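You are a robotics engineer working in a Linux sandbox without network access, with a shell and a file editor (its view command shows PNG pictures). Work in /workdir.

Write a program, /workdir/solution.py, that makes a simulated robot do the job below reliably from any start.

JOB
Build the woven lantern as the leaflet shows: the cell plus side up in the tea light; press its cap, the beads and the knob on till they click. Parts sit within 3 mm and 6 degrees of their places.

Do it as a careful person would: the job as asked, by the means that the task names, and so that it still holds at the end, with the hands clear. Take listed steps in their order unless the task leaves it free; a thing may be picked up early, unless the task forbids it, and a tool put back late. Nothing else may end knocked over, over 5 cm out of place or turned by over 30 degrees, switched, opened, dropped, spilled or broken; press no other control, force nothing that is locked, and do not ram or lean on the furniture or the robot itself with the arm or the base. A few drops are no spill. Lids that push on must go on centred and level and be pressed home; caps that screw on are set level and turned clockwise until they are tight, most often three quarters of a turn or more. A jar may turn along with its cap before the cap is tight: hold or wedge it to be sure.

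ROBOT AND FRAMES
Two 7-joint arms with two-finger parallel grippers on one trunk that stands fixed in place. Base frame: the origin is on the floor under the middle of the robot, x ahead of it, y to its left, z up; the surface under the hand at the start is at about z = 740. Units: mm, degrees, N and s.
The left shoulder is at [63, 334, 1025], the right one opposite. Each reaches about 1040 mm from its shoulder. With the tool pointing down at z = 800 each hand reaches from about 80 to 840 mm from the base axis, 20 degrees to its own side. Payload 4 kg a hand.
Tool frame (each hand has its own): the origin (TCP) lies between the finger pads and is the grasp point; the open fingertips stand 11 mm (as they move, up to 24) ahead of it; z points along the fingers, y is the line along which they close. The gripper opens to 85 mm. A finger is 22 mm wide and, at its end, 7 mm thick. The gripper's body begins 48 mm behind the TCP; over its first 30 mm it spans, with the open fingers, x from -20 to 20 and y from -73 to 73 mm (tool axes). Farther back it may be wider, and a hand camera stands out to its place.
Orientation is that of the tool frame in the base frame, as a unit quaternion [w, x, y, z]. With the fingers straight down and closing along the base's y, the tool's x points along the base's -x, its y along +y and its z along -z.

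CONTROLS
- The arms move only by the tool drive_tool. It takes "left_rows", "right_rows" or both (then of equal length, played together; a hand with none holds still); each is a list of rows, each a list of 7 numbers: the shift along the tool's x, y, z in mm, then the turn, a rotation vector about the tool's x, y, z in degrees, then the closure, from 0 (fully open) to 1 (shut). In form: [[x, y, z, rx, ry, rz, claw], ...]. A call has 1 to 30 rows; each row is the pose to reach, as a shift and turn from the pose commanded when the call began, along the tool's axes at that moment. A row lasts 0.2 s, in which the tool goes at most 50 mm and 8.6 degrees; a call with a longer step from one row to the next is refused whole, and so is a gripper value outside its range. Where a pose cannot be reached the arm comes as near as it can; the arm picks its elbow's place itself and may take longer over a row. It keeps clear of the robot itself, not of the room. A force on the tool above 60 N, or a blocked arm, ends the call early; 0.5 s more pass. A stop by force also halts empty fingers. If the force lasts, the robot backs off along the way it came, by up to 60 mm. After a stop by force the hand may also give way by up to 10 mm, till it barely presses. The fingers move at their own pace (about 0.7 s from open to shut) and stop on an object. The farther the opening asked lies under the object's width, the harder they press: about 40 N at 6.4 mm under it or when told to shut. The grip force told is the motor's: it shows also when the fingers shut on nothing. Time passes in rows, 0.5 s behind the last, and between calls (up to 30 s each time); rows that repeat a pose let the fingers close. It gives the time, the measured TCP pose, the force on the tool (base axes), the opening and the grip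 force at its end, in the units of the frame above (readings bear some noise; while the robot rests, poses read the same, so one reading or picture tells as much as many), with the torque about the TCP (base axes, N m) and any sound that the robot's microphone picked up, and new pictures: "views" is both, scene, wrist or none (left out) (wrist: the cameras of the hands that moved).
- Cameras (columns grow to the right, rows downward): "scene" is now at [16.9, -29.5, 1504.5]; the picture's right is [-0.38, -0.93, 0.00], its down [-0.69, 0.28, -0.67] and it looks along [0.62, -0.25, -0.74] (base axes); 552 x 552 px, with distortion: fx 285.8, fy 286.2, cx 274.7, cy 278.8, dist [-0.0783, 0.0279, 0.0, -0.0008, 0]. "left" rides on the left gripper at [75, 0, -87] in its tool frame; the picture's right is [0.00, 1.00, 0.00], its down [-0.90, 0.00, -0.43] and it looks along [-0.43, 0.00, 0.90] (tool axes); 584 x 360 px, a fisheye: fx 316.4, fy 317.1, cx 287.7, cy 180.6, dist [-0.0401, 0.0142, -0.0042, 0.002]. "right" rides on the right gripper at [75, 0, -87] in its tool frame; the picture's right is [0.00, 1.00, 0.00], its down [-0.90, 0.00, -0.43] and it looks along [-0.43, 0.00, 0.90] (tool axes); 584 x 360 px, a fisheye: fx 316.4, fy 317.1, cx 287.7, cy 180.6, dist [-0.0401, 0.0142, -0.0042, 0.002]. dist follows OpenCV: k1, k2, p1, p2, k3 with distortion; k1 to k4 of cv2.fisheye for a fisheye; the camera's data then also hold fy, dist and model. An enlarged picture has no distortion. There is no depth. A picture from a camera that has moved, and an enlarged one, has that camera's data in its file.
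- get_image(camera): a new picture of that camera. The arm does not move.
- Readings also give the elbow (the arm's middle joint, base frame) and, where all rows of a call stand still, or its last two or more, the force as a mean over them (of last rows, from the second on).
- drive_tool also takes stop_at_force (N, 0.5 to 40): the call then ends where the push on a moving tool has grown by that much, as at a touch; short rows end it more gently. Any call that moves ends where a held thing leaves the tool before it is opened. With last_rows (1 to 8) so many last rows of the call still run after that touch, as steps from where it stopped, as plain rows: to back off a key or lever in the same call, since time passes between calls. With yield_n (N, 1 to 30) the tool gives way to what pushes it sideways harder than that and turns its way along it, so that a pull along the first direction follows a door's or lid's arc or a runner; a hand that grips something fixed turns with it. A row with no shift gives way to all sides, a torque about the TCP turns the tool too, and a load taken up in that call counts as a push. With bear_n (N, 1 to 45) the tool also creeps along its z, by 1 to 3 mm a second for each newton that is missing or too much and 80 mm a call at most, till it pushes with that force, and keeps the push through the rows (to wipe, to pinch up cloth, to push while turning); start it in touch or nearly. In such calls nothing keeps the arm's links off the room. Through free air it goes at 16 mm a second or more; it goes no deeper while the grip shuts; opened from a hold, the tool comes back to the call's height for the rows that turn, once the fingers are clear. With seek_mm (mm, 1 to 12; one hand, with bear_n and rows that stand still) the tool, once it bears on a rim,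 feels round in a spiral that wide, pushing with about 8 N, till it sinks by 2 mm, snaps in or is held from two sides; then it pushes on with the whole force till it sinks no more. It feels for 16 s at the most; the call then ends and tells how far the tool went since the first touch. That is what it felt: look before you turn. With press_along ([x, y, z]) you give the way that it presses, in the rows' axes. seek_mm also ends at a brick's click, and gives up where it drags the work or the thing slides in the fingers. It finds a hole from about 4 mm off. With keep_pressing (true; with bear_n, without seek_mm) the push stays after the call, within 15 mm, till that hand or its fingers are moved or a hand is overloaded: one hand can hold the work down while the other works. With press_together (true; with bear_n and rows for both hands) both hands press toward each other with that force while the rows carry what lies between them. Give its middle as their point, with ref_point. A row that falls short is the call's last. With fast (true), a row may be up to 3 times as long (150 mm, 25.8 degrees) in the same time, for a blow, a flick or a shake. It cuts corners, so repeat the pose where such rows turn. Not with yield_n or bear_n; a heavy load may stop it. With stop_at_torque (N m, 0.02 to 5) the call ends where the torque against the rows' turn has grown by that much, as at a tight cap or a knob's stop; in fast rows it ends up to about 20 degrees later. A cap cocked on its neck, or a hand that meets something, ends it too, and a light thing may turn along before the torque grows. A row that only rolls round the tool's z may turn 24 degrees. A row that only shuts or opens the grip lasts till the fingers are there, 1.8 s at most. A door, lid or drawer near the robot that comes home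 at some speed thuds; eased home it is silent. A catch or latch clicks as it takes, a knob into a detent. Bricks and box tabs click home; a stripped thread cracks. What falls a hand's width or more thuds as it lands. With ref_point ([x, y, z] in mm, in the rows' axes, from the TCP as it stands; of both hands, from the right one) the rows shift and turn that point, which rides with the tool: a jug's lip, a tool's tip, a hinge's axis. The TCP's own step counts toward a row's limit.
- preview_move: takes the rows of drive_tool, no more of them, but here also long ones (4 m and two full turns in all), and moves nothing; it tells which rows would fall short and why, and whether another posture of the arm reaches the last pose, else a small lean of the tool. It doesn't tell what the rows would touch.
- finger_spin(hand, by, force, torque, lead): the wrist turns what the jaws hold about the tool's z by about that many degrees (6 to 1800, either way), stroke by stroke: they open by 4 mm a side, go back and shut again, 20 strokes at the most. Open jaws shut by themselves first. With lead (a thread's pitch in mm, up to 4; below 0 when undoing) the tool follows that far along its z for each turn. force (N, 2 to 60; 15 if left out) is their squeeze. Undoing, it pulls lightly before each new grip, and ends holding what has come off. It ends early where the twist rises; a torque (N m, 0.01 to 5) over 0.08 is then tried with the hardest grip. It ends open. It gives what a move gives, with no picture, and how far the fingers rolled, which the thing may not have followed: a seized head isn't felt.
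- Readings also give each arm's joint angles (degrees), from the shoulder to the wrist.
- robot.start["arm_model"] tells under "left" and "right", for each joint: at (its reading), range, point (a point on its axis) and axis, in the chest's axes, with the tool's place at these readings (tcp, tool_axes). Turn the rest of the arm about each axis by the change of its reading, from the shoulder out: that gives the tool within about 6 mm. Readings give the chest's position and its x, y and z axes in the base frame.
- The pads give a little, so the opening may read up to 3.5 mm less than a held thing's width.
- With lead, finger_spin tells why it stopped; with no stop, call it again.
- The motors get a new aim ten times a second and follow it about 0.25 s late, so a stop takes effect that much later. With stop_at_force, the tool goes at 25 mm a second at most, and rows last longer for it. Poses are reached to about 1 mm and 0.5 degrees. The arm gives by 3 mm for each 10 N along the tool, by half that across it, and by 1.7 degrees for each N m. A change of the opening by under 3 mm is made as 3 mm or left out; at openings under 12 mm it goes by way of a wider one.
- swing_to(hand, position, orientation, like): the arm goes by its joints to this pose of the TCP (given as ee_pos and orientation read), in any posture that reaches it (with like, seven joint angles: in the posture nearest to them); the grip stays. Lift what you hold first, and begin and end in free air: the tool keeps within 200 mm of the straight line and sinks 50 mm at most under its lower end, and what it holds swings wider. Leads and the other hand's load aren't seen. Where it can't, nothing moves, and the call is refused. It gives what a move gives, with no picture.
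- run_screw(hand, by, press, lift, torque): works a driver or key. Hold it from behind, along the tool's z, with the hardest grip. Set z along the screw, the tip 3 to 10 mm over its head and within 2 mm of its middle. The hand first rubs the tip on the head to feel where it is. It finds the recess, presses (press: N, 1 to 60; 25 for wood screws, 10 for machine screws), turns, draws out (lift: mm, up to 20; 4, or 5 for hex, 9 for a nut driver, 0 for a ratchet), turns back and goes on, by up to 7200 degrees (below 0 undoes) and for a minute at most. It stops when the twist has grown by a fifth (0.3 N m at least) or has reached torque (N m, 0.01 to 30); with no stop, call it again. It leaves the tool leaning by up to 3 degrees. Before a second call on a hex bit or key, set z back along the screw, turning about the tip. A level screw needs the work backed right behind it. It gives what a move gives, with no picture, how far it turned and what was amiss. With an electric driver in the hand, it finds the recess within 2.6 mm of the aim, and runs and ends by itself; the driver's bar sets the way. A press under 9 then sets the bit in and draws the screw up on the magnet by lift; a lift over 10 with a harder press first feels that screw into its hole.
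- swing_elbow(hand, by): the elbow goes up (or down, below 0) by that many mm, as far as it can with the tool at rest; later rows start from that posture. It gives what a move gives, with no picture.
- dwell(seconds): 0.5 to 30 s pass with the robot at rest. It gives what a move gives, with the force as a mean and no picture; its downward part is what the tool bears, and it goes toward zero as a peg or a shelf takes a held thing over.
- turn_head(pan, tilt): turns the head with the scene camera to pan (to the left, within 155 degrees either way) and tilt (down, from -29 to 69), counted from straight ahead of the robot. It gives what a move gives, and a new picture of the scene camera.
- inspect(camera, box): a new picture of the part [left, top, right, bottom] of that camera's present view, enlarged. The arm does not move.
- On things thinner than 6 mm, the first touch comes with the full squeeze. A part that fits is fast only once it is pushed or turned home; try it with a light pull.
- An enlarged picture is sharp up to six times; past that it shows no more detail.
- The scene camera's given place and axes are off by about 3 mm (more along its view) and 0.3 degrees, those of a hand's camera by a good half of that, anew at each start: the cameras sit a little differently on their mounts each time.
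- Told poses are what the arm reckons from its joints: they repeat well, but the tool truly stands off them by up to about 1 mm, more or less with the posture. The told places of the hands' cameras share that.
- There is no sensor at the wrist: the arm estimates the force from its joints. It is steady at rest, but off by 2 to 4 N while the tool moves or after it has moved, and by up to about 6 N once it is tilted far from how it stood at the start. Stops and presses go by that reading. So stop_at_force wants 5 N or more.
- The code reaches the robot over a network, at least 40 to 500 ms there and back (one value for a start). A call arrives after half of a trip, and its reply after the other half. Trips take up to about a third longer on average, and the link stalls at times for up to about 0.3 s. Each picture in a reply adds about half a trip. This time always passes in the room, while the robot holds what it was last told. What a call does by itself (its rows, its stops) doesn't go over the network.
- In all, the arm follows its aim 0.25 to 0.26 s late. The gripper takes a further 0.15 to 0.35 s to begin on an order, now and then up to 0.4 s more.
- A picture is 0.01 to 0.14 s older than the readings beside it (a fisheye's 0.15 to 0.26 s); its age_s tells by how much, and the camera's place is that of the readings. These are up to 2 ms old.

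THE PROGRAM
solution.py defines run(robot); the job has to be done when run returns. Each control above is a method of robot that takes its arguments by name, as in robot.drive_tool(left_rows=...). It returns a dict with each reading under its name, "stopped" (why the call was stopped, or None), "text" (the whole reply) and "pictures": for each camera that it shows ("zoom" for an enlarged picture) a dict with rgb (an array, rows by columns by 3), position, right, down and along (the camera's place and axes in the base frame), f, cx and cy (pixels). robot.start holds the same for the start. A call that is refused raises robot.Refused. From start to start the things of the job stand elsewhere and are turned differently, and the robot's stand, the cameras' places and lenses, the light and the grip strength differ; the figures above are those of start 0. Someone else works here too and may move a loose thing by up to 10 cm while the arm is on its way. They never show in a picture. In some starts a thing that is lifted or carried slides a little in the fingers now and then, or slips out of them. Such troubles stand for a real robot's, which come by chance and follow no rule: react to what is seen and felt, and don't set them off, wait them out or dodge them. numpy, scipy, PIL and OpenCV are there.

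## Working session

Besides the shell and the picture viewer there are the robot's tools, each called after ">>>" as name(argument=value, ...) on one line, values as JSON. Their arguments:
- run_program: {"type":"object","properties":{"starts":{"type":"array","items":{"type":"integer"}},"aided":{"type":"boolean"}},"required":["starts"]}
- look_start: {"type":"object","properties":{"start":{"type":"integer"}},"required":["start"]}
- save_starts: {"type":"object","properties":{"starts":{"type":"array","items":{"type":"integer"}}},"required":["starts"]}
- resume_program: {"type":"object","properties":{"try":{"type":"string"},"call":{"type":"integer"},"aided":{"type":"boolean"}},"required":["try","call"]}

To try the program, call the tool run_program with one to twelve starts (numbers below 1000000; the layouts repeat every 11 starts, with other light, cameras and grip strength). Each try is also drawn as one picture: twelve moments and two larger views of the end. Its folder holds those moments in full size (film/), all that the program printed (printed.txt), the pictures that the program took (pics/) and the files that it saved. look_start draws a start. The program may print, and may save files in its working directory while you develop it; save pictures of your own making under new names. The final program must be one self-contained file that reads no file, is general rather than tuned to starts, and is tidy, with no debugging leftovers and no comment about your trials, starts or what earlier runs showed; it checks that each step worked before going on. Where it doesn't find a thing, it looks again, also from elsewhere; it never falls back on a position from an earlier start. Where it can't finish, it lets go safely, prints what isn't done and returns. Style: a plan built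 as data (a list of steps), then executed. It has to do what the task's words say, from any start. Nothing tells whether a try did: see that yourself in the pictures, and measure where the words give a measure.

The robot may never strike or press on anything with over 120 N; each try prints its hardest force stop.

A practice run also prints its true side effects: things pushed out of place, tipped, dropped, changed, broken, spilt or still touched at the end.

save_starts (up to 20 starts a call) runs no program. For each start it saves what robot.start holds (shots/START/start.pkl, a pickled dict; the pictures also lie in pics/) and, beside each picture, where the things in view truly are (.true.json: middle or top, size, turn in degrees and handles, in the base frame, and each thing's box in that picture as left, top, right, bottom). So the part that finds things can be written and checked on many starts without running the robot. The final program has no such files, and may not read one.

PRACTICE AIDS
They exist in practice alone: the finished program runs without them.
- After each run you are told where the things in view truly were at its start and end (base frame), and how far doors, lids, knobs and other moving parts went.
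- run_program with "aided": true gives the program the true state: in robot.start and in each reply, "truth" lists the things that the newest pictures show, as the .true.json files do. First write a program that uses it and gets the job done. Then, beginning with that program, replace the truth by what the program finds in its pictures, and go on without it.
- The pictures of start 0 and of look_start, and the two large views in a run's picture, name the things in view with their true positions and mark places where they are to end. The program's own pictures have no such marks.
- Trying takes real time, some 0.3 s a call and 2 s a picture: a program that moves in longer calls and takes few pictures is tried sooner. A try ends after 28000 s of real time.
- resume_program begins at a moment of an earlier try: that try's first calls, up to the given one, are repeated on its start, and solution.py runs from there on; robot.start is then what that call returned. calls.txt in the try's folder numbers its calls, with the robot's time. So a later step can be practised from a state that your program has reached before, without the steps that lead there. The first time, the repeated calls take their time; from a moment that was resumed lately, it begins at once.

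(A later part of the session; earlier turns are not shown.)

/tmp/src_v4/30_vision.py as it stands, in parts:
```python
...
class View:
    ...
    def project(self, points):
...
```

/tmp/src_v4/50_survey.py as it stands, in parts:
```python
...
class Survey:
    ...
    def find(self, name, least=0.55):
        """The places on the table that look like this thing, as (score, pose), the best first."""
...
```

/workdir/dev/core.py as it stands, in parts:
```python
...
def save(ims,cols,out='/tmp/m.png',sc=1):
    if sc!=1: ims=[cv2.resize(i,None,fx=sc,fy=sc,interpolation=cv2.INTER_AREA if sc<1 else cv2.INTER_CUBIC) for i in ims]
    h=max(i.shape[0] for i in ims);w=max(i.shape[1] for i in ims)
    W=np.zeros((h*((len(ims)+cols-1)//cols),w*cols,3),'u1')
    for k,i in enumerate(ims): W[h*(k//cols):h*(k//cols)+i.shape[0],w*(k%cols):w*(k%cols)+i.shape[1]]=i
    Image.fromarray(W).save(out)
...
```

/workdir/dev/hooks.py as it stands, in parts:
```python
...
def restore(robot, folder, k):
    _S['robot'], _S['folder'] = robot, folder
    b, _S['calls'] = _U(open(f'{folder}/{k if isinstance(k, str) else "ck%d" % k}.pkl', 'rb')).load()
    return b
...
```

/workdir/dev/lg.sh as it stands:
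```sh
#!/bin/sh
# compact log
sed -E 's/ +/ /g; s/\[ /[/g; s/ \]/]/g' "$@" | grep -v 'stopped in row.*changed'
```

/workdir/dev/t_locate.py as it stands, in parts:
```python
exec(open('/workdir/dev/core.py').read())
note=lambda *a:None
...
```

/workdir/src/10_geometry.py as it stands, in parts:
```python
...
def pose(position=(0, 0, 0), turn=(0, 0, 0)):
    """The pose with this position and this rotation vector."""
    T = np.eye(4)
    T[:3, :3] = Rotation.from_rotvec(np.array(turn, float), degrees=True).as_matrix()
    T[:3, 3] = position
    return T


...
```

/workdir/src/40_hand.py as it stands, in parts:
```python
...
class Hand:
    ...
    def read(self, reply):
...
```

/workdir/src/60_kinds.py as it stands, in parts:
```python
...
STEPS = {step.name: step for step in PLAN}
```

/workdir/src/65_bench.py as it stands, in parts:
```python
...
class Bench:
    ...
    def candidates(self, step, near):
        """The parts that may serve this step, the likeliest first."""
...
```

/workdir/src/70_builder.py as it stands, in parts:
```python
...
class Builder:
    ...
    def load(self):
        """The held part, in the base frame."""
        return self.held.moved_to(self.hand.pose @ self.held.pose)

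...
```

>>> run_program(starts=[0,1,2,3,4,5], aided=true)

```text
start 0: the program ran to its end; ended at 1215 s after 519 calls; force stops 0; side effects: none; picture: runs/029_start0/film.png
truly, at the start (base frame, mm): tea light body middle [575.0, -280.0, 747.0], turned -9.0 degrees; coin cell middle [520.0, -227.0, 756.0], turned -90.0 degrees; paper shade middle [625.0, -165.0, 775.0], turned -63.0 degrees; grooved post middle [718.0, -140.0, 812.0], turned -90.0 degrees; grooved post middle [772.0, -140.0, 812.0], turned -90.0 degrees; grooved post middle [718.0, -194.0, 812.0], turned -90.0 degrees; grooved post middle [772.0, -194.0, 812.0], turned -90.0 degrees; red woven panel middle [617.0, -627.0, 795.0], turned -90.0 degrees; blue woven panel middle [663.0, -627.0, 795.0], turned -90.0 degrees; red woven panel middle [755.0, -627.0, 795.0], turned -90.0 degrees; blue woven panel middle [709.0, -627.0, 795.0], turned -90.0 degrees; top frame middle [764.0, -377.0, 744.0], turned 2.0 degrees; red card arch middle [525.0, -627.0, 774.0], turned -90.0 degrees; blue card arch middle [571.0, -627.0, 778.0], turned -90.0 degrees; flame cap middle [670.0, -258.0, 755.0], turned -49.0 degrees; gold bead middle [463.0, -468.0, 749.0], turned -97.0 degrees
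truly, at the end (base frame, mm): tea light body middle [625.0, -418.0, 773.0], turned -13.0 degrees; coin cell middle [583.0, -412.0, 769.0], turned 65.0 degrees; paper shade middle [625.0, -165.0, 775.0], turned -63.0 degrees; grooved post middle [718.0, -140.0, 812.0], turned -90.0 degrees; grooved post middle [772.0, -140.0, 812.0], turned -90.0 degrees; grooved post middle [718.0, -194.0, 812.0], turned -90.0 degrees; grooved post middle [772.0, -194.0, 812.0], turned -90.0 degrees; red woven panel middle [617.0, -627.0, 795.0], turned -90.0 degrees; blue woven panel middle [663.0, -627.0, 795.0], turned -90.0 degrees; red woven panel middle [755.0, -627.0, 795.0], turned -90.0 degrees; blue woven panel middle [709.0, -627.0, 795.0], turned -90.0 degrees; top frame middle [764.0, -377.0, 744.0], turned 2.0 degrees; red card arch middle [525.0, -627.0, 774.0], turned -90.0 degrees; blue card arch middle [571.0, -627.0, 778.0], turned -90.0 degrees; flame cap middle [355.0, -304.0, 751.0], turned 143.0 degrees; gold bead middle [463.0, -468.0, 749.0], turned -97.0 degrees
cell: the cell has slipped out of the fingers
cell: the cell has slipped out of the fingers
cell: the fingers have missed the cell
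cell: the fingers have missed the cell
cell: the fingers have missed the cell
cell: the fingers have missed the cell
cell: the fingers have missed the cell
cell: the arm stopped on its way (out of reach)
Stopped: the cell could not be fitted

start 1: the program ran to its end; ended at 1054 s after 500 calls; force stops 0; side effects: none; picture: runs/029_start1/film.png
truly, at the start (base frame, mm): tea light body middle [383.0, -488.0, 747.0], turned 124.0 degrees; coin cell middle [520.0, -277.0, 756.0], turned -90.0 degrees; paper shade middle [638.0, -217.0, 775.0], turned 109.0 degrees; grooved post middle [718.0, -191.0, 812.0], turned -90.0 degrees; grooved post middle [772.0, -191.0, 812.0], turned -90.0 degrees; grooved post middle [718.0, -245.0, 812.0], turned -90.0 degrees; grooved post middle [772.0, -245.0, 812.0], turned -90.0 degrees; red woven panel middle [616.0, -677.0, 795.0], turned -90.0 degrees; blue woven panel middle [662.0, -678.0, 795.0], turned -90.0 degrees; red woven panel middle [754.0, -677.0, 795.0], turned -90.0 degrees; blue woven panel middle [708.0, -677.0, 795.0], turned -90.0 degrees; top frame middle [772.0, -465.0, 744.0], turned -87.0 degrees; red card arch middle [525.0, -677.0, 774.0], turned -90.0 degrees; blue card arch middle [571.0, -677.0, 778.0], turned -90.0 degrees; flame cap middle [457.0, -297.0, 755.0], turned 105.0 degrees; gold bead middle [603.0, -326.0, 749.0], turned -35.0 degrees
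truly, at the end (base frame, mm): tea light body middle [625.0, -467.0, 773.0], turned 129.0 degrees; coin cell middle [625.0, -467.0, 779.0], turned -90.0 degrees; paper shade middle [625.0, -467.0, 801.0], turned 154.0 degrees; grooved post middle [579.0, -513.0, 820.0], turned 0.0 degrees; grooved post middle [579.0, -421.0, 820.0], turned -91.0 degrees; grooved post middle [671.0, -513.0, 820.0], turned -90.0 degrees; grooved post middle [671.0, -421.0, 820.0], turned -90.0 degrees; red woven panel middle [616.0, -677.0, 795.0], turned -90.0 degrees; blue woven panel middle [662.0, -678.0, 795.0], turned -90.0 degrees; red woven panel middle [754.0, -677.0, 795.0], turned -90.0 degrees; blue woven panel middle [708.0, -677.0, 795.0], turned -90.0 degrees; top frame middle [772.0, -465.0, 744.0], turned -87.0 degrees; red card arch middle [525.0, -677.0, 774.0], turned -90.0 degrees; blue card arch middle [571.0, -677.0, 778.0], turned -90.0 degrees; flame cap middle [625.0, -467.0, 791.0], turned -14.0 degrees; gold bead middle [603.0, -326.0, 749.0], turned -35.0 degrees
tea light: the tea light has slipped out of the fingers
cap: the cap has slipped out of the fingers
shade: the shade has slipped out of the fingers
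shade: the shade has slipped out of the fingers
near right post: the post has slipped out of the fingers

start 2: the program ran to its end; ended at 470 s after 246 calls; force stops 0; side effects: none; picture: runs/029_start2/film.png
truly, at the start (base frame, mm): tea light body middle [484.0, -157.0, 747.0], turned 40.0 degrees; coin cell middle [520.0, -227.0, 756.0], turned -90.0 degrees; paper shade middle [426.0, -375.0, 775.0], turned 24.0 degrees; grooved post middle [718.0, -141.0, 812.0], turned -90.0 degrees; grooved post middle [772.0, -141.0, 812.0], turned -90.0 degrees; grooved post middle [718.0, -195.0, 812.0], turned -90.0 degrees; grooved post middle [772.0, -195.0, 812.0], turned -90.0 degrees; red woven panel middle [616.0, -627.0, 795.0], turned -90.0 degrees; blue woven panel middle [662.0, -628.0, 795.0], turned -90.0 degrees; red woven panel middle [754.0, -627.0, 795.0], turned -90.0 degrees; blue woven panel middle [708.0, -627.0, 795.0], turned -90.0 degrees; top frame middle [777.0, -398.0, 744.0], turned -87.0 degrees; red card arch middle [525.0, -627.0, 774.0], turned -90.0 degrees; blue card arch middle [571.0, -627.0, 778.0], turned -90.0 degrees; flame cap middle [642.0, -211.0, 755.0], turned 73.0 degrees; gold bead middle [466.0, -277.0, 749.0], turned -25.0 degrees
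truly, at the end (base frame, mm): tea light body middle [359.0, -487.0, 747.0], turned -30.0 degrees; coin cell middle [520.0, -227.0, 756.0], turned -90.0 degrees; paper shade middle [426.0, -375.0, 775.0], turned 24.0 degrees; grooved post middle [718.0, -141.0, 812.0], turned -90.0 degrees; grooved post middle [772.0, -141.0, 812.0], turned -90.0 degrees; grooved post middle [718.0, -195.0, 812.0], turned -90.0 degrees; grooved post middle [772.0, -195.0, 812.0], turned -90.0 degrees; red woven panel middle [616.0, -627.0, 795.0], turned -90.0 degrees; blue woven panel middle [662.0, -628.0, 795.0], turned -90.0 degrees; red woven panel middle [754.0, -627.0, 795.0], turned -90.0 degrees; blue woven panel middle [708.0, -627.0, 795.0], turned -90.0 degrees; top frame middle [777.0, -398.0, 744.0], turned -87.0 degrees; red card arch middle [525.0, -627.0, 774.0], turned -90.0 degrees; blue card arch middle [571.0, -627.0, 778.0], turned -90.0 degrees; flame cap middle [642.0, -211.0, 755.0], turned 73.0 degrees; gold bead middle [466.0, -277.0, 749.0], turned -25.0 degrees
tea light: the tea light has slipped out of the fingers
tea light: the arm stopped on its way (out of reach)
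tea light: the arm stopped on its way (out of reach)
tea light: the arm stopped on its way (out of reach)
tea light: the arm stopped on its way (out of reach)
tea light: the arm stopped on its way (out of reach)
tea light: the arm stopped on its way (out of reach)
tea light: the arm stopped on its way (out of reach)
Stopped: the tea light could not be fitted

start 3: the program ran to its end; ended at 447 s after 239 calls; force stops 0; side effects: none; picture: runs/029_start3/film.png
truly, at the start (base frame, mm): tea light body middle [572.0, -309.0, 747.0], turned -95.0 degrees; coin cell middle [520.0, -227.0, 756.0], turned -90.0 degrees; paper shade middle [640.0, -211.0, 775.0], turned -71.0 degrees; grooved post middle [718.0, -141.0, 812.0], turned -90.0 degrees; grooved post middle [772.0, -141.0, 812.0], turned -90.0 degrees; grooved post middle [718.0, -195.0, 812.0], turned -90.0 degrees; grooved post middle [772.0, -195.0, 812.0], turned -90.0 degrees; red woven panel middle [616.0, -627.0, 795.0], turned -90.0 degrees; blue woven panel middle [662.0, -628.0, 795.0], turned -90.0 degrees; red woven panel middle [754.0, -627.0, 795.0], turned -90.0 degrees; blue woven panel middle [708.0, -627.0, 795.0], turned -90.0 degrees; top frame middle [755.0, -481.0, 744.0], turned 161.0 degrees; red card arch middle [525.0, -627.0, 774.0], turned -90.0 degrees; blue card arch middle [571.0, -627.0, 778.0], turned -90.0 degrees; flame cap middle [489.0, -166.0, 755.0], turned 83.0 degrees; gold bead middle [493.0, -373.0, 749.0], turned -122.0 degrees
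truly, at the end (base frame, mm): tea light body middle [625.0, -417.0, 773.0], turned -47.0 degrees; coin cell middle [624.0, -417.0, 778.0], turned -75.0 degrees; paper shade middle [625.0, -417.0, 801.0], turned -86.0 degrees; grooved post middle [579.0, -463.0, 820.0], turned -90.0 degrees; grooved post middle [579.0, -371.0, 820.0], turned -89.0 degrees; grooved post middle [671.0, -463.0, 820.0], turned -90.0 degrees; grooved post middle [671.0, -371.0, 820.0], turned -90.0 degrees; red woven panel middle [616.0, -627.0, 795.0], turned -90.0 degrees; blue woven panel middle [662.0, -628.0, 795.0], turned -90.0 degrees; red woven panel middle [754.0, -627.0, 795.0], turned -90.0 degrees; blue woven panel middle [708.0, -627.0, 795.0], turned -90.0 degrees; top frame middle [755.0, -481.0, 744.0], turned 161.0 degrees; red card arch middle [525.0, -627.0, 774.0], turned -90.0 degrees; blue card arch middle [571.0, -627.0, 778.0], turned -90.0 degrees; flame cap middle [625.0, -417.0, 791.0], turned 75.0 degrees; gold bead middle [493.0, -373.0, 749.0], turned -122.0 degrees
cap: the cap has slipped out of the fingers

start 4: the program ran to its end; ended at 345 s after 161 calls; force stops 0; side effects: ln cell is still touched; picture: runs/029_start4/film.png
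truly, at the start (base frame, mm): tea light body middle [578.0, -257.0, 747.0], turned 85.0 degrees; coin cell middle [520.0, -227.0, 756.0], turned -90.0 degrees; paper shade middle [723.0, -254.0, 775.0], turned 70.0 degrees; grooved post middle [718.0, -140.0, 812.0], turned -90.0 degrees; grooved post middle [772.0, -140.0, 812.0], turned -90.0 degrees; grooved post middle [718.0, -194.0, 812.0], turned -90.0 degrees; grooved post middle [772.0, -194.0, 812.0], turned -90.0 degrees; red woven panel middle [617.0, -627.0, 795.0], turned -90.0 degrees; blue woven panel middle [663.0, -627.0, 795.0], turned -90.0 degrees; red woven panel middle [755.0, -627.0, 795.0], turned -90.0 degrees; blue woven panel middle [709.0, -627.0, 795.0], turned -90.0 degrees; top frame middle [771.0, -367.0, 744.0], turned -86.0 degrees; red card arch middle [525.0, -627.0, 774.0], turned -90.0 degrees; blue card arch middle [571.0, -627.0, 778.0], turned -90.0 degrees; flame cap middle [421.0, -413.0, 755.0], turned -121.0 degrees; gold bead middle [738.0, -96.0, 749.0], turned 79.0 degrees
truly, at the end (base frame, mm): tea light body middle [625.0, -417.0, 773.0], turned 76.0 degrees; coin cell middle [374.0, -272.0, 903.0], turned 52.0 degrees; paper shade middle [723.0, -254.0, 775.0], turned 70.0 degrees; grooved post middle [718.0, -140.0, 812.0], turned -90.0 degrees; grooved post middle [772.0, -140.0, 812.0], turned -90.0 degrees; grooved post middle [718.0, -194.0, 812.0], turned -90.0 degrees; grooved post middle [772.0, -194.0, 812.0], turned -90.0 degrees; red woven panel middle [617.0, -627.0, 795.0], turned -90.0 degrees; blue woven panel middle [663.0, -627.0, 795.0], turned -90.0 degrees; red woven panel middle [755.0, -627.0, 795.0], turned -90.0 degrees; blue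 woven panel middle [709.0, -627.0, 795.0], turned -90.0 degrees; top frame middle [771.0, -367.0, 744.0], turned -86.0 degrees; red card arch middle [525.0, -627.0, 774.0], turned -90.0 degrees; blue card arch middle [571.0, -627.0, 778.0], turned -90.0 degrees; flame cap middle [356.0, -478.0, 755.0], turned -117.0 degrees; gold bead middle [738.0, -96.0, 749.0], turned 79.0 degrees
tea light: the tea light has slipped out of the fingers
cell: the cell has slipped out of the fingers
cell: the arm stopped on its way (out of reach)
cell: the arm stopped on its way (out of reach)
cell: the arm stopped on its way (out of reach)
cell: the arm stopped on its way (out of reach)
cell: the arm stopped on its way (out of reach)
cell: the arm stopped on its way (out of reach)
cell: the arm stopped on its way (out of reach)
cell: the arm stopped on its way (out of reach)
Stopped: the cell could not be fitted

start 5: the program ran to its end; ended at 816 s after 376 calls; force stops 6, the hardest at 81 N; side effects: none; picture: runs/029_start5/film.png
truly, at the start (base frame, mm): tea light body middle [702.0, -305.0, 747.0], turned 15.0 degrees; coin cell middle [520.0, -227.0, 756.0], turned -90.0 degrees; paper shade middle [343.0, -356.0, 775.0], turned 143.0 degrees; grooved post middle [718.0, -140.0, 812.0], turned -90.0 degrees; grooved post middle [772.0, -140.0, 812.0], turned -90.0 degrees; grooved post middle [718.0, -194.0, 812.0], turned -90.0 degrees; grooved post middle [772.0, -194.0, 812.0], turned -90.0 degrees; red woven panel middle [617.0, -627.0, 795.0], turned -90.0 degrees; blue woven panel middle [663.0, -627.0, 795.0], turned -90.0 degrees; red woven panel middle [755.0, -627.0, 795.0], turned -90.0 degrees; blue woven panel middle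 [709.0, -627.0, 795.0], turned -90.0 degrees; top frame middle [775.0, -404.0, 744.0], turned -87.0 degrees; red card arch middle [525.0, -627.0, 774.0], turned -90.0 degrees; blue card arch middle [571.0, -627.0, 778.0], turned -90.0 degrees; flame cap middle [493.0, -292.0, 755.0], turned 167.0 degrees; gold bead middle [487.0, -509.0, 749.0], turned -125.0 degrees
truly, at the end (base frame, mm): tea light body middle [626.0, -417.0, 773.0], turned 45.0 degrees; coin cell middle [626.0, -417.0, 779.0], turned -89.0 degrees; paper shade middle [310.0, -756.0, 768.0], turned -97.0 degrees; grooved post middle [718.0, -140.0, 812.0], turned -90.0 degrees; grooved post middle [772.0, -140.0, 812.0], turned -90.0 degrees; grooved post middle [718.0, -194.0, 812.0], turned -90.0 degrees; grooved post middle [772.0, -194.0, 812.0], turned -90.0 degrees; red woven panel middle [617.0, -627.0, 795.0], turned -90.0 degrees; blue woven panel middle [663.0, -627.0, 795.0], turned -90.0 degrees; red woven panel middle [755.0, -627.0, 795.0], turned -90.0 degrees; blue woven panel middle [709.0, -627.0, 795.0], turned -90.0 degrees; top frame middle [775.0, -404.0, 744.0], turned -87.0 degrees; red card arch middle [525.0, -627.0, 774.0], turned -90.0 degrees; blue card arch middle [571.0, -627.0, 778.0], turned -90.0 degrees; flame cap middle [626.0, -417.0, 791.0], turned 167.0 degrees; gold bead middle [487.0, -509.0, 749.0], turned -125.0 degrees
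tea light: the tea light has slipped out of the fingers
shade: the shade has slipped out of the fingers
shade: the shade has slipped out of the fingers
shade: the arm stopped on its way (stopped in row 10 (right hand): the arm was blocked (hand on something outside); the commanded pose is now the measured one)
shade: the arm stopped on its way (stopped in row 19 (right hand): the force on the tool passed its limit at 68 N (the readings are from after the stop); the commanded pose is now the measured one)
shade: the arm stopped on its way (stopped in row 15 (right hand): the force on the tool passed its limit at 81 N (the readings are from after the stop); the commanded pose is now the measured one)
shade: the arm stopped on its way (stopped in row 18 (right hand): the force on the tool passed its limit at 61 N (the readings are from after the stop); the commanded pose is now the measured one)
shade: the arm stopped on its way (stopped in row 19 (right hand): the force on the tool passed its limit at 74 N (the readings are from after the stop); the commanded pose is now the measured one)
shade: the arm stopped on its way (stopped in row 15 (right hand): the force on the tool passed its limit at 61 N (the readings are from after the stop); the commanded pose is now the measured one)
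shade: the arm stopped on its way (stopped in row 19 (right hand): the force on the tool passed its limit at 60 N (the readings are from after the stop); the commanded pose is now the measured one)
Stopped: the shade could not be fitted
```

```bash
cd /workdir && for s in 0 2 ; do echo == $s; dev/lg.sh runs/029_start$s/log.txt | grep -E "STEP|DROP|guesses|examined|plus|TRUE|hold|rest|gripped|TROUBLE|>|elbow" | cut -c1-230 | head -60; done
```

```text
== 0
 24 40 > stopped in row 10 (right hand): the force on the tool change
 37 63 STEP tea light
 37 63 hold [577.7 -275.5 739.68 0. 0. 0.] yaw 180 tilt 0 roll 0 cost 5.9 w 38 [0. 0. 11.]
 43 81 gripped 37.7 40.0 [-0.9 -1.4 0.4] [0.6 0.09 -0.37]
 57 102 STEP cell
 57 102 hold [523.7 -227.5 753.68 0. 0. 0.] yaw 180 tilt 0 roll 0 cost 7.4 w 24 [0. 0. 11.]
 60 109 plus [0.25]
 63 114 gripped 24.4 39.5 [0.8 -1.5 1.2] [0.48 0.07 -0.02]
 64 115 DROP row 4
 65 118 > heard: thud
 66 120 TROUBLE the cell has slipped out of the fingers
 87 147 guesses 1 [(0.93, array([548., -266., 744.])), (0.53, array([664., -267., 761.])), (0.53, array([847., -606., 756.])), (0.49, array([848., -318., 764.]))]
 96 171 examined [546.8 -267.6 742.5] lean 1 q 0.75
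 96 171 plus [0.4 0.43 0.36]
 96 171 TRUE [([545.0, -267.0, 742.0], 0)] FOUND [(array([547., -268., 742.]), 0)] cpu 23
 96 171 hold [546.78 -267.63 739.68 0. 0. 0.15] yaw 120 tilt -20 roll 0 cost 15.7 w 24 [-2. 4. 14.]
 99 198 plus [0.29]
 102 203 gripped 24.4 39.5 [1.1 -0.4 0.5] [-0.14 0.05 -0.45]
 105 209 > heard: thud
 105 209 > stopped in row 2 (right hand): the held thing left the tool; the commanded pose is now the measured one
 106 210 TROUBLE the cell has slipped out of the fingers
 126 235 guesses 1 [(0.55, array([667., -269., 761.])), (0.48, array([682., -265., 758.])), (0.47, array([848., -615., 755.])), (0.43, array([847., -364., 761.]))]
 135 259 examined [669. -268.2 744.7] lean 131 q 0.43
 144 288 examined [677.4 -267.1 748.2] lean 133 q 0.47
 153 318 examined [845.6 -611.5 746.8] lean 120 q 0.69
 153 318 plus [0.99 0. 0.99]
 153 318 TRUE [([583.0, -412.0, 769.0], 180)] FOUND [(array([846., -611., 752.]), 120)] cpu 46
 153 318 no hold [847.72 -611.49 752.79 47.22 -112.7 -27.]
 173 356 no hold [847.72 -611.49 752.79 47.22 -112.7 -27.]
 193 384 guesses 1 [(0.51, array([680., -248., 754.])), (0.51, array([678., -268., 760.])), (0.48, array([848., -614., 754.])), (0.46, array([663., -261., 754.]))]
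 202 409 examined [674.3 -250.3 744.] lean 22 q 0.67
 202 409 plus [0.98 0.99 0.56]
 202 409 TRUE [([583.0, -412.0, 769.0], 180)] FOUND [(array([674., -250., 747.]), 158)] cpu 21
 202 409 hold [673.85 -251.08 748.97 0.23 166.05 28.1] yaw 60 tilt 0 roll -0 cost 223.7 w 24 [-1. 2. -3.]
 208 437 gripped 0.0 32.7 [1.3 -0.9 -1.1] [-0.36 0.08 -0.36]
 210 441 TROUBLE the fingers have missed the cell
 230 468 guesses 1 [(0.48, array([709., -299., 760.])), (0.47, array([716., -266., 747.])), (0.46, array([847., -361., 757.])), (0.45, array([727., -285., 762.]))]
 239 491 examined [716.1 -295. 748.5] lean 155 q 0.45
 248 520 examined [714.2 -274.4 741.2] lean 110 q 0.52
 248 520 plus [0.99 0.99 0.77]
 248 520 TRUE [([583.0, -412.0, 769.0], 180)] FOUND [(array([714., -274., 752.]), 110)] cpu 35
 248 520 hold [714.59 -276.7 752.88 -110.12 -5.2 8.73] yaw 282 tilt -10 roll 11 cost 168.4 w 24 [-2. -7. 2.]
 253 553 gripped 0.0 30.2 [-0.8 -2. 2.3] [0.13 0.6 -1.27]
 255 557 TROUBLE the fingers have missed the cell
 275 583 guesses 1 [(0.52, array([724., -293., 760.])), (0.5, array([732., -304., 778.])), (0.5, array([741., -291., 760.])), (0.47, array([847., -368., 762.]))]
 284 608 examined [724.8 -296.7 742.1] lean 115 q 0.52
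 284 608 plus [0.93 0.68 0.99]
 284 608 TRUE [([583.0, -412.0, 769.0], 180)] FOUND [(array([725., -297., 752.]), 115)] cpu 22
 284 608 hold [725.71 -294.67 752.87 115.86 -11.86 -21.88] yaw 71 tilt -10 roll 10 cost 182.3 w 24 [0. 7. 2.]
 291 639 gripped 0.0 29.9 [1.3 -1. 1.6] [-0.74 0.06 -1.21]
 293 643 TROUBLE the fingers have missed the cell
 313 669 guesses 1 [(0.48, array([708., -279., 760.])), (0.47, array([724., -292., 774.])), (0.47, array([730., -284., 760.])), (0.45, array([848., -313., 761.]))]
 322 693 examined [711.7 -282.6 745.5] lean 165 q 0.42
 331 722 examined [723.2 -292.7 778.6] lean 86 q 0.29
 340 752 examined [729.3 -280. 749.9] lean 132 q 0.45
 349 780 examined [840.8 -311.1 760.3] lean 66 q 0.66
 349 780 plus [0.99 0.25 0.98]
 349 780 TRUE [([583.0, -412.0, 769.0], 180)] FOUND [(array([841., -311., 760.]), 114)] cpu 65
 349 780 hold [843.13 -311.06 761.34 -0.09 -113.71 -0.16] yaw 179 tilt 43 roll 14 cost 174.7 w 24 [8. 2. 3.]
 354 809 gripped 0.0 29.8 [0.6 -3. 1.9] [-0.34 -0.46 -0.18]
== 2
 24 43 > stopped in row 10 (right hand): the force on the tool change
 37 66 STEP tea light
 37 66 hold [637.7 -203.4 739.67 0. 0. 0.] yaw 150 tilt 0 roll 0 cost 6.2 w 38 [0. 0. 11.]
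 40 81 hold [483.7 -153.4 739.67 0. 0. 0.] yaw 180 tilt 0 roll 0 cost 5.9 w 38 [0. 0. 11.]
 46 93 gripped 37.2 31.1 [-0.9 -2.2 -0.3] [0.05 0.15 0.04]
 47 95 DROP row 2
 48 98 > heard: thud
 49 100 TROUBLE the tea light has slipped out of the fingers
 69 126 guesses 1 [(0.93, array([469., -178., 754.])), (0.53, array([283., -441., 911.])), (0.53, array([273., -458., 885.])), (0.51, array([275., -452., 905.]))]
 77 152 > right hand out of reach, approached as far as the arm can: row 1
 77 152 elbow [31.9 20.7 24.2 104. -10. 57.3 -108.9]
 79 154 examined [468.4 -178.1 748.9] lean 178 q 0.72
 79 154 TRUE [([469.0, -179.0, 747.0], 180)] FOUND [(array([468., -178., 749.]), 178)] cpu 29
 79 154 hold [468.34 -178.29 754.19 -154.28 89.11 -0.12] yaw 164 tilt 65 roll -2 cost 188.6 w 38 [-1. 1. -2.]
 81 189 > right hand out of reach, approached as far as the arm can: row 1
 81 189 elbow [34. 43.3 -37.7 141.8 101.5 88.7 -175.]
 82 190 > right hand out of reach, approached as far as the arm can: row 2 (row 2: joint 6, 7 at its end (1 is at the shoulder); short by 7.0 mm and 0.0 degrees)
 82 190 TROUBLE the arm stopped on its way (out of reach)
 82 190 hold [639.7 -203.4 739.67 0. 0. 0.] yaw 150 tilt 0 roll 0 cost 6.2 w 38 [0. 0. 11.]
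 84 197 > right hand out of reach, approached as far as the arm can: row 1
 84 197 elbow [5.4 45.2 -14.5 63.2 10.8 72.9 -49.3]
 86 200 hold [521.7 -227.4 739.67 0. 0. 0.] yaw 180 tilt 0 roll 0 cost 5.9 w 38 [0. 0. 11.]
 89 205 hold [647.7 -217.4 739.67 0. 0. 0.] yaw 135 tilt 10 roll 0 cost 13.3 w 38 [-1. 1. 11.]
 112 240 hold [468.34 -178.29 754.19 -154.28 89.11 -0.12] yaw 164 tilt 65 roll -2 cost 188.6 w 38 [-1. 1. -2.]
 117 262 gripped 38.0 30.7 [-2.3 -2.8 -1.8] [0.55 -0.26 0.46]
 119 271 rest [348.87 -492.15 756.83 74.2 -30.61 -117.15] yaw 180 tilt -51 cost 71.5 lean 65
 121 278 > right hand out of reach, approached as far as the arm can: row 1
 121 278 elbow [-33.6 52.7 -33. 77.3 -153.6 -109.5 175.3]
 129 298 > right hand out of reach, approached as far as the arm can: row 1
 129 298 elbow [8.9 12.7 -25.7 96.8 -174.3 -71.9 144.1]
 146 319 > right hand out of reach, approached as far as the arm can: row 2 (row 2: joint 7 at its end (1 is at the shoulder); short by 12.0 mm and 0.0 degrees)
 146 319 TROUBLE the arm stopped on its way (out of reach)
 149 328 > right hand out of reach, approached as far as the arm can: row 1
 149 328 elbow [9.6 16.6 -29.5 92.3 -171.6 -73.3 139.1]
 166 349 > right hand out of reach, approached as far as the arm can: row 3 (row 3: joint 7 at its end (1 is at the shoulder); short by 19.0 mm and 0.0 degrees)
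 166 349 TROUBLE the arm stopped on its way (out of reach)
 169 358 > right hand out of reach, approached as far as the arm can: row 1
 169 358 elbow [0.5 14.9 -40.4 96.1 -170. -72.8 137.1]
 186 379 > right hand out of reach, approached as far as the arm can: row 3 (row 3: joint 7 at its end (1 is at the shoulder); short by 15.0 mm and 0.0 degrees)
 186 379 TROUBLE the arm stopped on its way (out of reach)
 189 388 > right hand out of reach, approached as far as the arm can: row 1
 189 388 elbow [6.5 15.4 -31.6 94. -171.3 -72.8 140.]
 206 410 > right hand out of reach, approached as far as the arm can: row 3 (row 3: joint 7 at its end (1 is at the shoulder); short by 33.0 mm and 1.0 degrees)
 206 410 TROUBLE the arm stopped on its way (out of reach)
 209 418 > right hand out of reach, approached as far as the arm can: row 1
 209 418 elbow [0.4 17.2 -39.6 93.4 -168.6 -73.4 137.9]
 226 440 > right hand out of reach, approached as far as the arm can: row 3 (row 3: joint 7 at its end (1 is at the shoulder); short by 33.0 mm and 1.0 degrees)
 226 440 TROUBLE the arm stopped on its way (out of reach)
 229 448 > right hand out of reach, approached as far as the arm can: row 1
 229 448 elbow [-0.1 14.1 -38.9 97. -170.6 -72.1 139.1]
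 246 470 > right hand out of reach, approached as far as the arm can: row 3 (row 3: joint 7 at its end (1 is at the shoulder); short by 33.0 mm and 1.0 degrees)
 246 470 TROUBLE the arm stopped on its way (out of reach)
```

```bash
cd /workdir && python3 -c "
import pickle,glob,numpy as np
f=sorted(glob.glob('shots/*/start.pkl'))[0]; s=pickle.load(open(f,'rb')); print(f)
for k,v in s['arm_model']['right'].items(): print(k,v)
print(s['arm_model']['left']['range'])
"; for s in 4 5 1 3; do echo == $s; dev/lg.sh runs/029_start$s/log.txt | grep -E "DROP|examined|plus|TRUE|hold.*tilt -?[3-9][0-9]|rest|TROUBLE|reach|elbow" | cut -c1-170 | head -24; done
```

```text
shots/0/start.pkl
at [-4.61, 11.66, 32.55, 98.84, -6.6, 71.37, -141.34]
range [[-175.0, 175.0], [-126.0, 126.0], [-175.0, 175.0], [2.0, 145.0], [-175.0, 175.0], [-117.0, 117.0], [-175.0, 175.0]]
point [[60.0, -330.0, -128.4], [59.6, -335.4, 0.0], [101.5, -345.1, 206.0], [147.6, -343.5, 411.4], [305.5, -462.0, 344.2], [383.9, -524.7, 310.4], [384.1, -524.6, 143.0]]
axis [[0.0, 0.0, 1.0], [0.0804, 0.9968, 0.0], [-0.2015, 0.0163, -0.9794], [0.593, 0.7978, -0.1088], [-0.7393, 0.5931, 0.3189], [0.6258, 0.78, 0.0002], [-0.0006, 0.0003, 1.0]]
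slides [False, False, False, False, False, False, False]
tcp [384.2, -524.6, 0.9]
tool_axes [[-1.0, 0.0014, -0.0006], [0.0014, 1.0, -0.0003], [0.0006, -0.0003, -1.0]]
[[-175.0, 175.0], [-126.0, 126.0], [-175.0, 175.0], [2.0, 145.0], [-175.0, 175.0], [-117.0, 117.0], [-175.0, 175.0]]
== 4
 47 89 DROP row 3
 49 94 TROUBLE the tea light has slipped out of the fingers
 78 142 examined [579.6 -261. 744.9] lean 1 q 0.76
 78 142 TRUE [([580.0, -261.0, 747.0], 0)] FOUND [(array([580., -261., 745.]), 0)] cpu 30
 99 203 plus [0.23]
 103 209 DROP row 6
 105 215 TROUBLE the cell has slipped out of the fingers
 134 267 > right hand out of reach, approached as far as the arm can: row 1
 134 267 elbow [22.3 34.7 26.5 83. -15.7 65.9 -98.4]
 136 268 examined [585.4 -222.3 740.4] lean 1 q 0.73
 136 268 plus [0.99 0.99 1.]
 136 268 TRUE [([586.0, -222.0, 743.0], 180)] FOUND [(array([585., -222., 742.]), 180)] cpu 23
 136 268 hold [585.38 -222.28 744.59 -0.06 180. 0.] yaw 255 tilt -45 roll 0 cost 192.6 w 24 [0. -1. -11.]
 145 315 rest [371.99 -271.18 760.32 56.59 35.99 30.94] yaw 140 tilt 69 cost 84.8 lean 66
 147 322 > right hand out of reach, approached as far as the arm can: row 2 (row 2: the arm would meet the robot's body; short by 22.0 mm and 0.0 degrees)
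 147 322 TROUBLE the arm stopped on its way (out of reach)
 147 322 rest [371.99 -271.18 760.32 56.59 35.99 30.94] yaw 140 tilt 69 cost 84.8 lean 66
 149 325 > right hand out of reach, approached as far as the arm can: row 2 (row 2: the arm would meet the robot's body; short by 24.0 mm and 0.0 degrees)
 149 325 TROUBLE the arm stopped on its way (out of reach)
 149 325 rest [371.99 -271.18 760.32 56.59 35.99 30.94] yaw 140 tilt 69 cost 84.8 lean 66
 151 329 > right hand out of reach, approached as far as the arm can: row 2 (row 2: the arm would meet the robot's body; short by 21.0 mm and 0.0 degrees)
 151 329 TROUBLE the arm stopped on its way (out of reach)
 151 329 rest [371.99 -271.18 760.32 56.59 35.99 30.94] yaw 140 tilt 69 cost 84.8 lean 66
 153 332 > right hand out of reach, approached as far as the arm can: row 2 (row 2: the arm would meet the robot's body; short by 19.0 mm and 0.0 degrees)
== 5
 44 85 DROP row 0
 46 90 TROUBLE the tea light has slipped out of the fingers
 75 143 examined [703.9 -303.6 745.7] lean 0 q 0.87
 75 143 TRUE [([704.0, -304.0, 747.0], 0)] FOUND [(array([704., -304., 745.]), 0)] cpu 30
 97 210 plus [0.27]
 143 289 DROP row 3
 145 293 TROUBLE the shade has slipped out of the fingers
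 175 347 examined [292.6 -374.8 768.1] lean 90 q 0.84
 175 347 TRUE [([293.0, -375.0, 768.0], 90)] FOUND [(array([293., -375., 768.]), 90)] cpu 28
 175 347 hold [326.51 -364.68 768.24 -10.77 -91.2 36.46] yaw 197 tilt -50 roll 0 cost 110.6 w 57 [4. 2. 50.]
 182 395 rest [374.17 -561.4 740.44 0.56 1.04 -110.07] yaw 100 tilt 39 cost 9.7 lean 1
 184 399 TROUBLE the shade has slipped out of the fingers
 206 439 > right hand out of reach, approached as far as the arm can: row 1
 206 439 elbow [-18.6 -2.4 64.2 128.1 2.6 52.9 -24.1]
 210 446 > right hand out of reach, approached as far as the arm can: row 1
 210 446 elbow [-5.9 -1.7 56. 128. 2. 52.9 60.8]
 214 453 > right hand out of reach, approached as far as the arm can: row 1
 214 453 elbow [13.3 -12.5 81.5 128.2 15.3 54.5 163.7]
 216 454 examined [102.6 -521.4 763.8] lean 104 q 0.23
 218 480 > right hand out of reach, approached as far as the arm can: row 1
 218 480 elbow [11.2 -12.2 83.1 128.4 15.2 54.1 168.]
 222 487 > right hand out of reach, approached as far as the arm can: row 1
 222 487 elbow [1.1 -1.7 67. 128.3 2.1 52.4 64.6]
 226 494 > right hand out of reach, approached as far as the arm can: row 1
== 1
 44 82 DROP row 2
 46 86 TROUBLE the tea light has slipped out of the fingers
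 68 125 > right hand out of reach, approached as far as the arm can: row 1
 68 125 elbow [-47.6 14.3 -34.9 116.7 10.3 52. 112.1]
 76 137 examined [383.7 -486.9 744.9] lean 0 q 0.70
 76 137 TRUE [([384.0, -488.0, 747.0], 0)] FOUND [(array([384., -487., 745.]), 0)] cpu 30
 98 202 plus [0.26]
 119 234 DROP row 6
 121 239 TROUBLE the cap has slipped out of the fingers
 150 291 > right hand out of reach, approached as far as the arm can: row 1
 150 291 elbow [1.1 28.9 -11.7 88.6 6.1 62.8 90.7]
 152 292 examined [546.7 -308.9 757.1] lean 134 q 0.71
 152 292 TRUE [([551.0, -315.0, 751.0], 133)] FOUND [(array([547., -309., 757.]), 134)] cpu 25
 152 292 hold [544.27 -305.22 761.66 115.92 67.89 3.11] yaw 122 tilt -35 roll -2 cost 155.3 w 39 [-1. 2. 7.]
 159 337 rest [423.63 -348.86 749.32 26.44 15.26 0.06] yaw 120 tilt 69 cost 40.0 lean 31
 161 345 > right hand out of reach, approached as far as the arm can: row 1
 161 345 elbow [56. 40.8 9.9 130.6 66.5 66. -168.4]
 169 362 > right hand out of reach, approached as far as the arm can: row 1
 169 362 elbow [54.6 13.1 30.6 96.3 -6.9 72.6 -22.5]
 189 395 > right hand out of reach, approached as far as the arm can: row 1
 189 395 elbow [9.4 15.1 25.9 113.3 -8.2 53.1 -84.2]
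 197 407 examined [422.8 -348.4 745.6] lean 1 q 0.66
 197 407 TRUE [([423.0, -349.0, 755.0], 0)] FOUND [(array([423., -348., 746.]), 0)] cpu 25
 229 483 DROP row 6
== 3
 58 112 plus [0.26]
 80 149 DROP row 6
 82 154 TROUBLE the cap has slipped out of the fingers
 111 206 examined [532.4 -308.7 746.] lean 0 q 0.88
 111 206 TRUE [([533.0, -308.0, 755.0], 0)] FOUND [(array([532., -309., 746.]), 0)] cpu 26
 219 411 hold [774.1 -140.3 757.55 0. 0. 0.] yaw 180 tilt 30 roll 0 cost 10.0 w 14 [1. 0. 86.]
```

```bash
cd /workdir && ls runs/029_start0/*.pkl | xargs -n1 basename | tr '\n' ' '; cat > /tmp/t.py <<'EOF'
exec(open('/workdir/dev/core.py').read())
b=restore(None,'/workdir/runs/029_start0','lost153'); sv=b.bench.survey
print([(n,[(p.pose[:2,3].round()) for p in b.bench.candidates(STEPS[n],0)], [round(q,2) for q,_ in sv.find(n,.68)]) for n in ('cap','shade')])
ims=[];m=[]
for v,c in zip(sv.views,sv.colours):
    u,w=v.project([583,-412,769]).astype(int)
    if 40<u<544 and 40<w<320:
        ims.append(v.rgb[w-40:w+40,u-40:u+40]); m.append((255*np.dstack([c['white'],c['pale'],c['table']])[w-40:w+40,u-40:u+40]).astype('u1'))
save(ims+m,len(ims),sc=2)
EOF
python3 /tmp/t.py
```

```text
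ck0.pkl ck1.pkl ex135.pkl ex144.pkl ex153.pkl ex202.pkl ex239.pkl ex248.pkl ex284.pkl ex322.pkl ex331.pkl ex340.pkl ex349.pkl ex385.pkl ex394.pkl ex430.pkl ex472.pkl ex481.pkl ex491.pkl ex503.pkl ex96.pkl lost153.pkl lost202.pkl lost248.pkl lost284.pkl lost349.pkl lost394.pkl lost430.pkl lost503.pkl lost96.pkl sv153.pkl sv202.pkl sv248.pkl sv284.pkl sv349.pkl sv37.pkl sv394.pkl sv430.pkl sv503.pkl sv96.pkl [('cap', [array([ 672., -258.])], [0.96]), ('shade', [array([ 628., -164.])], [0.88])]
```

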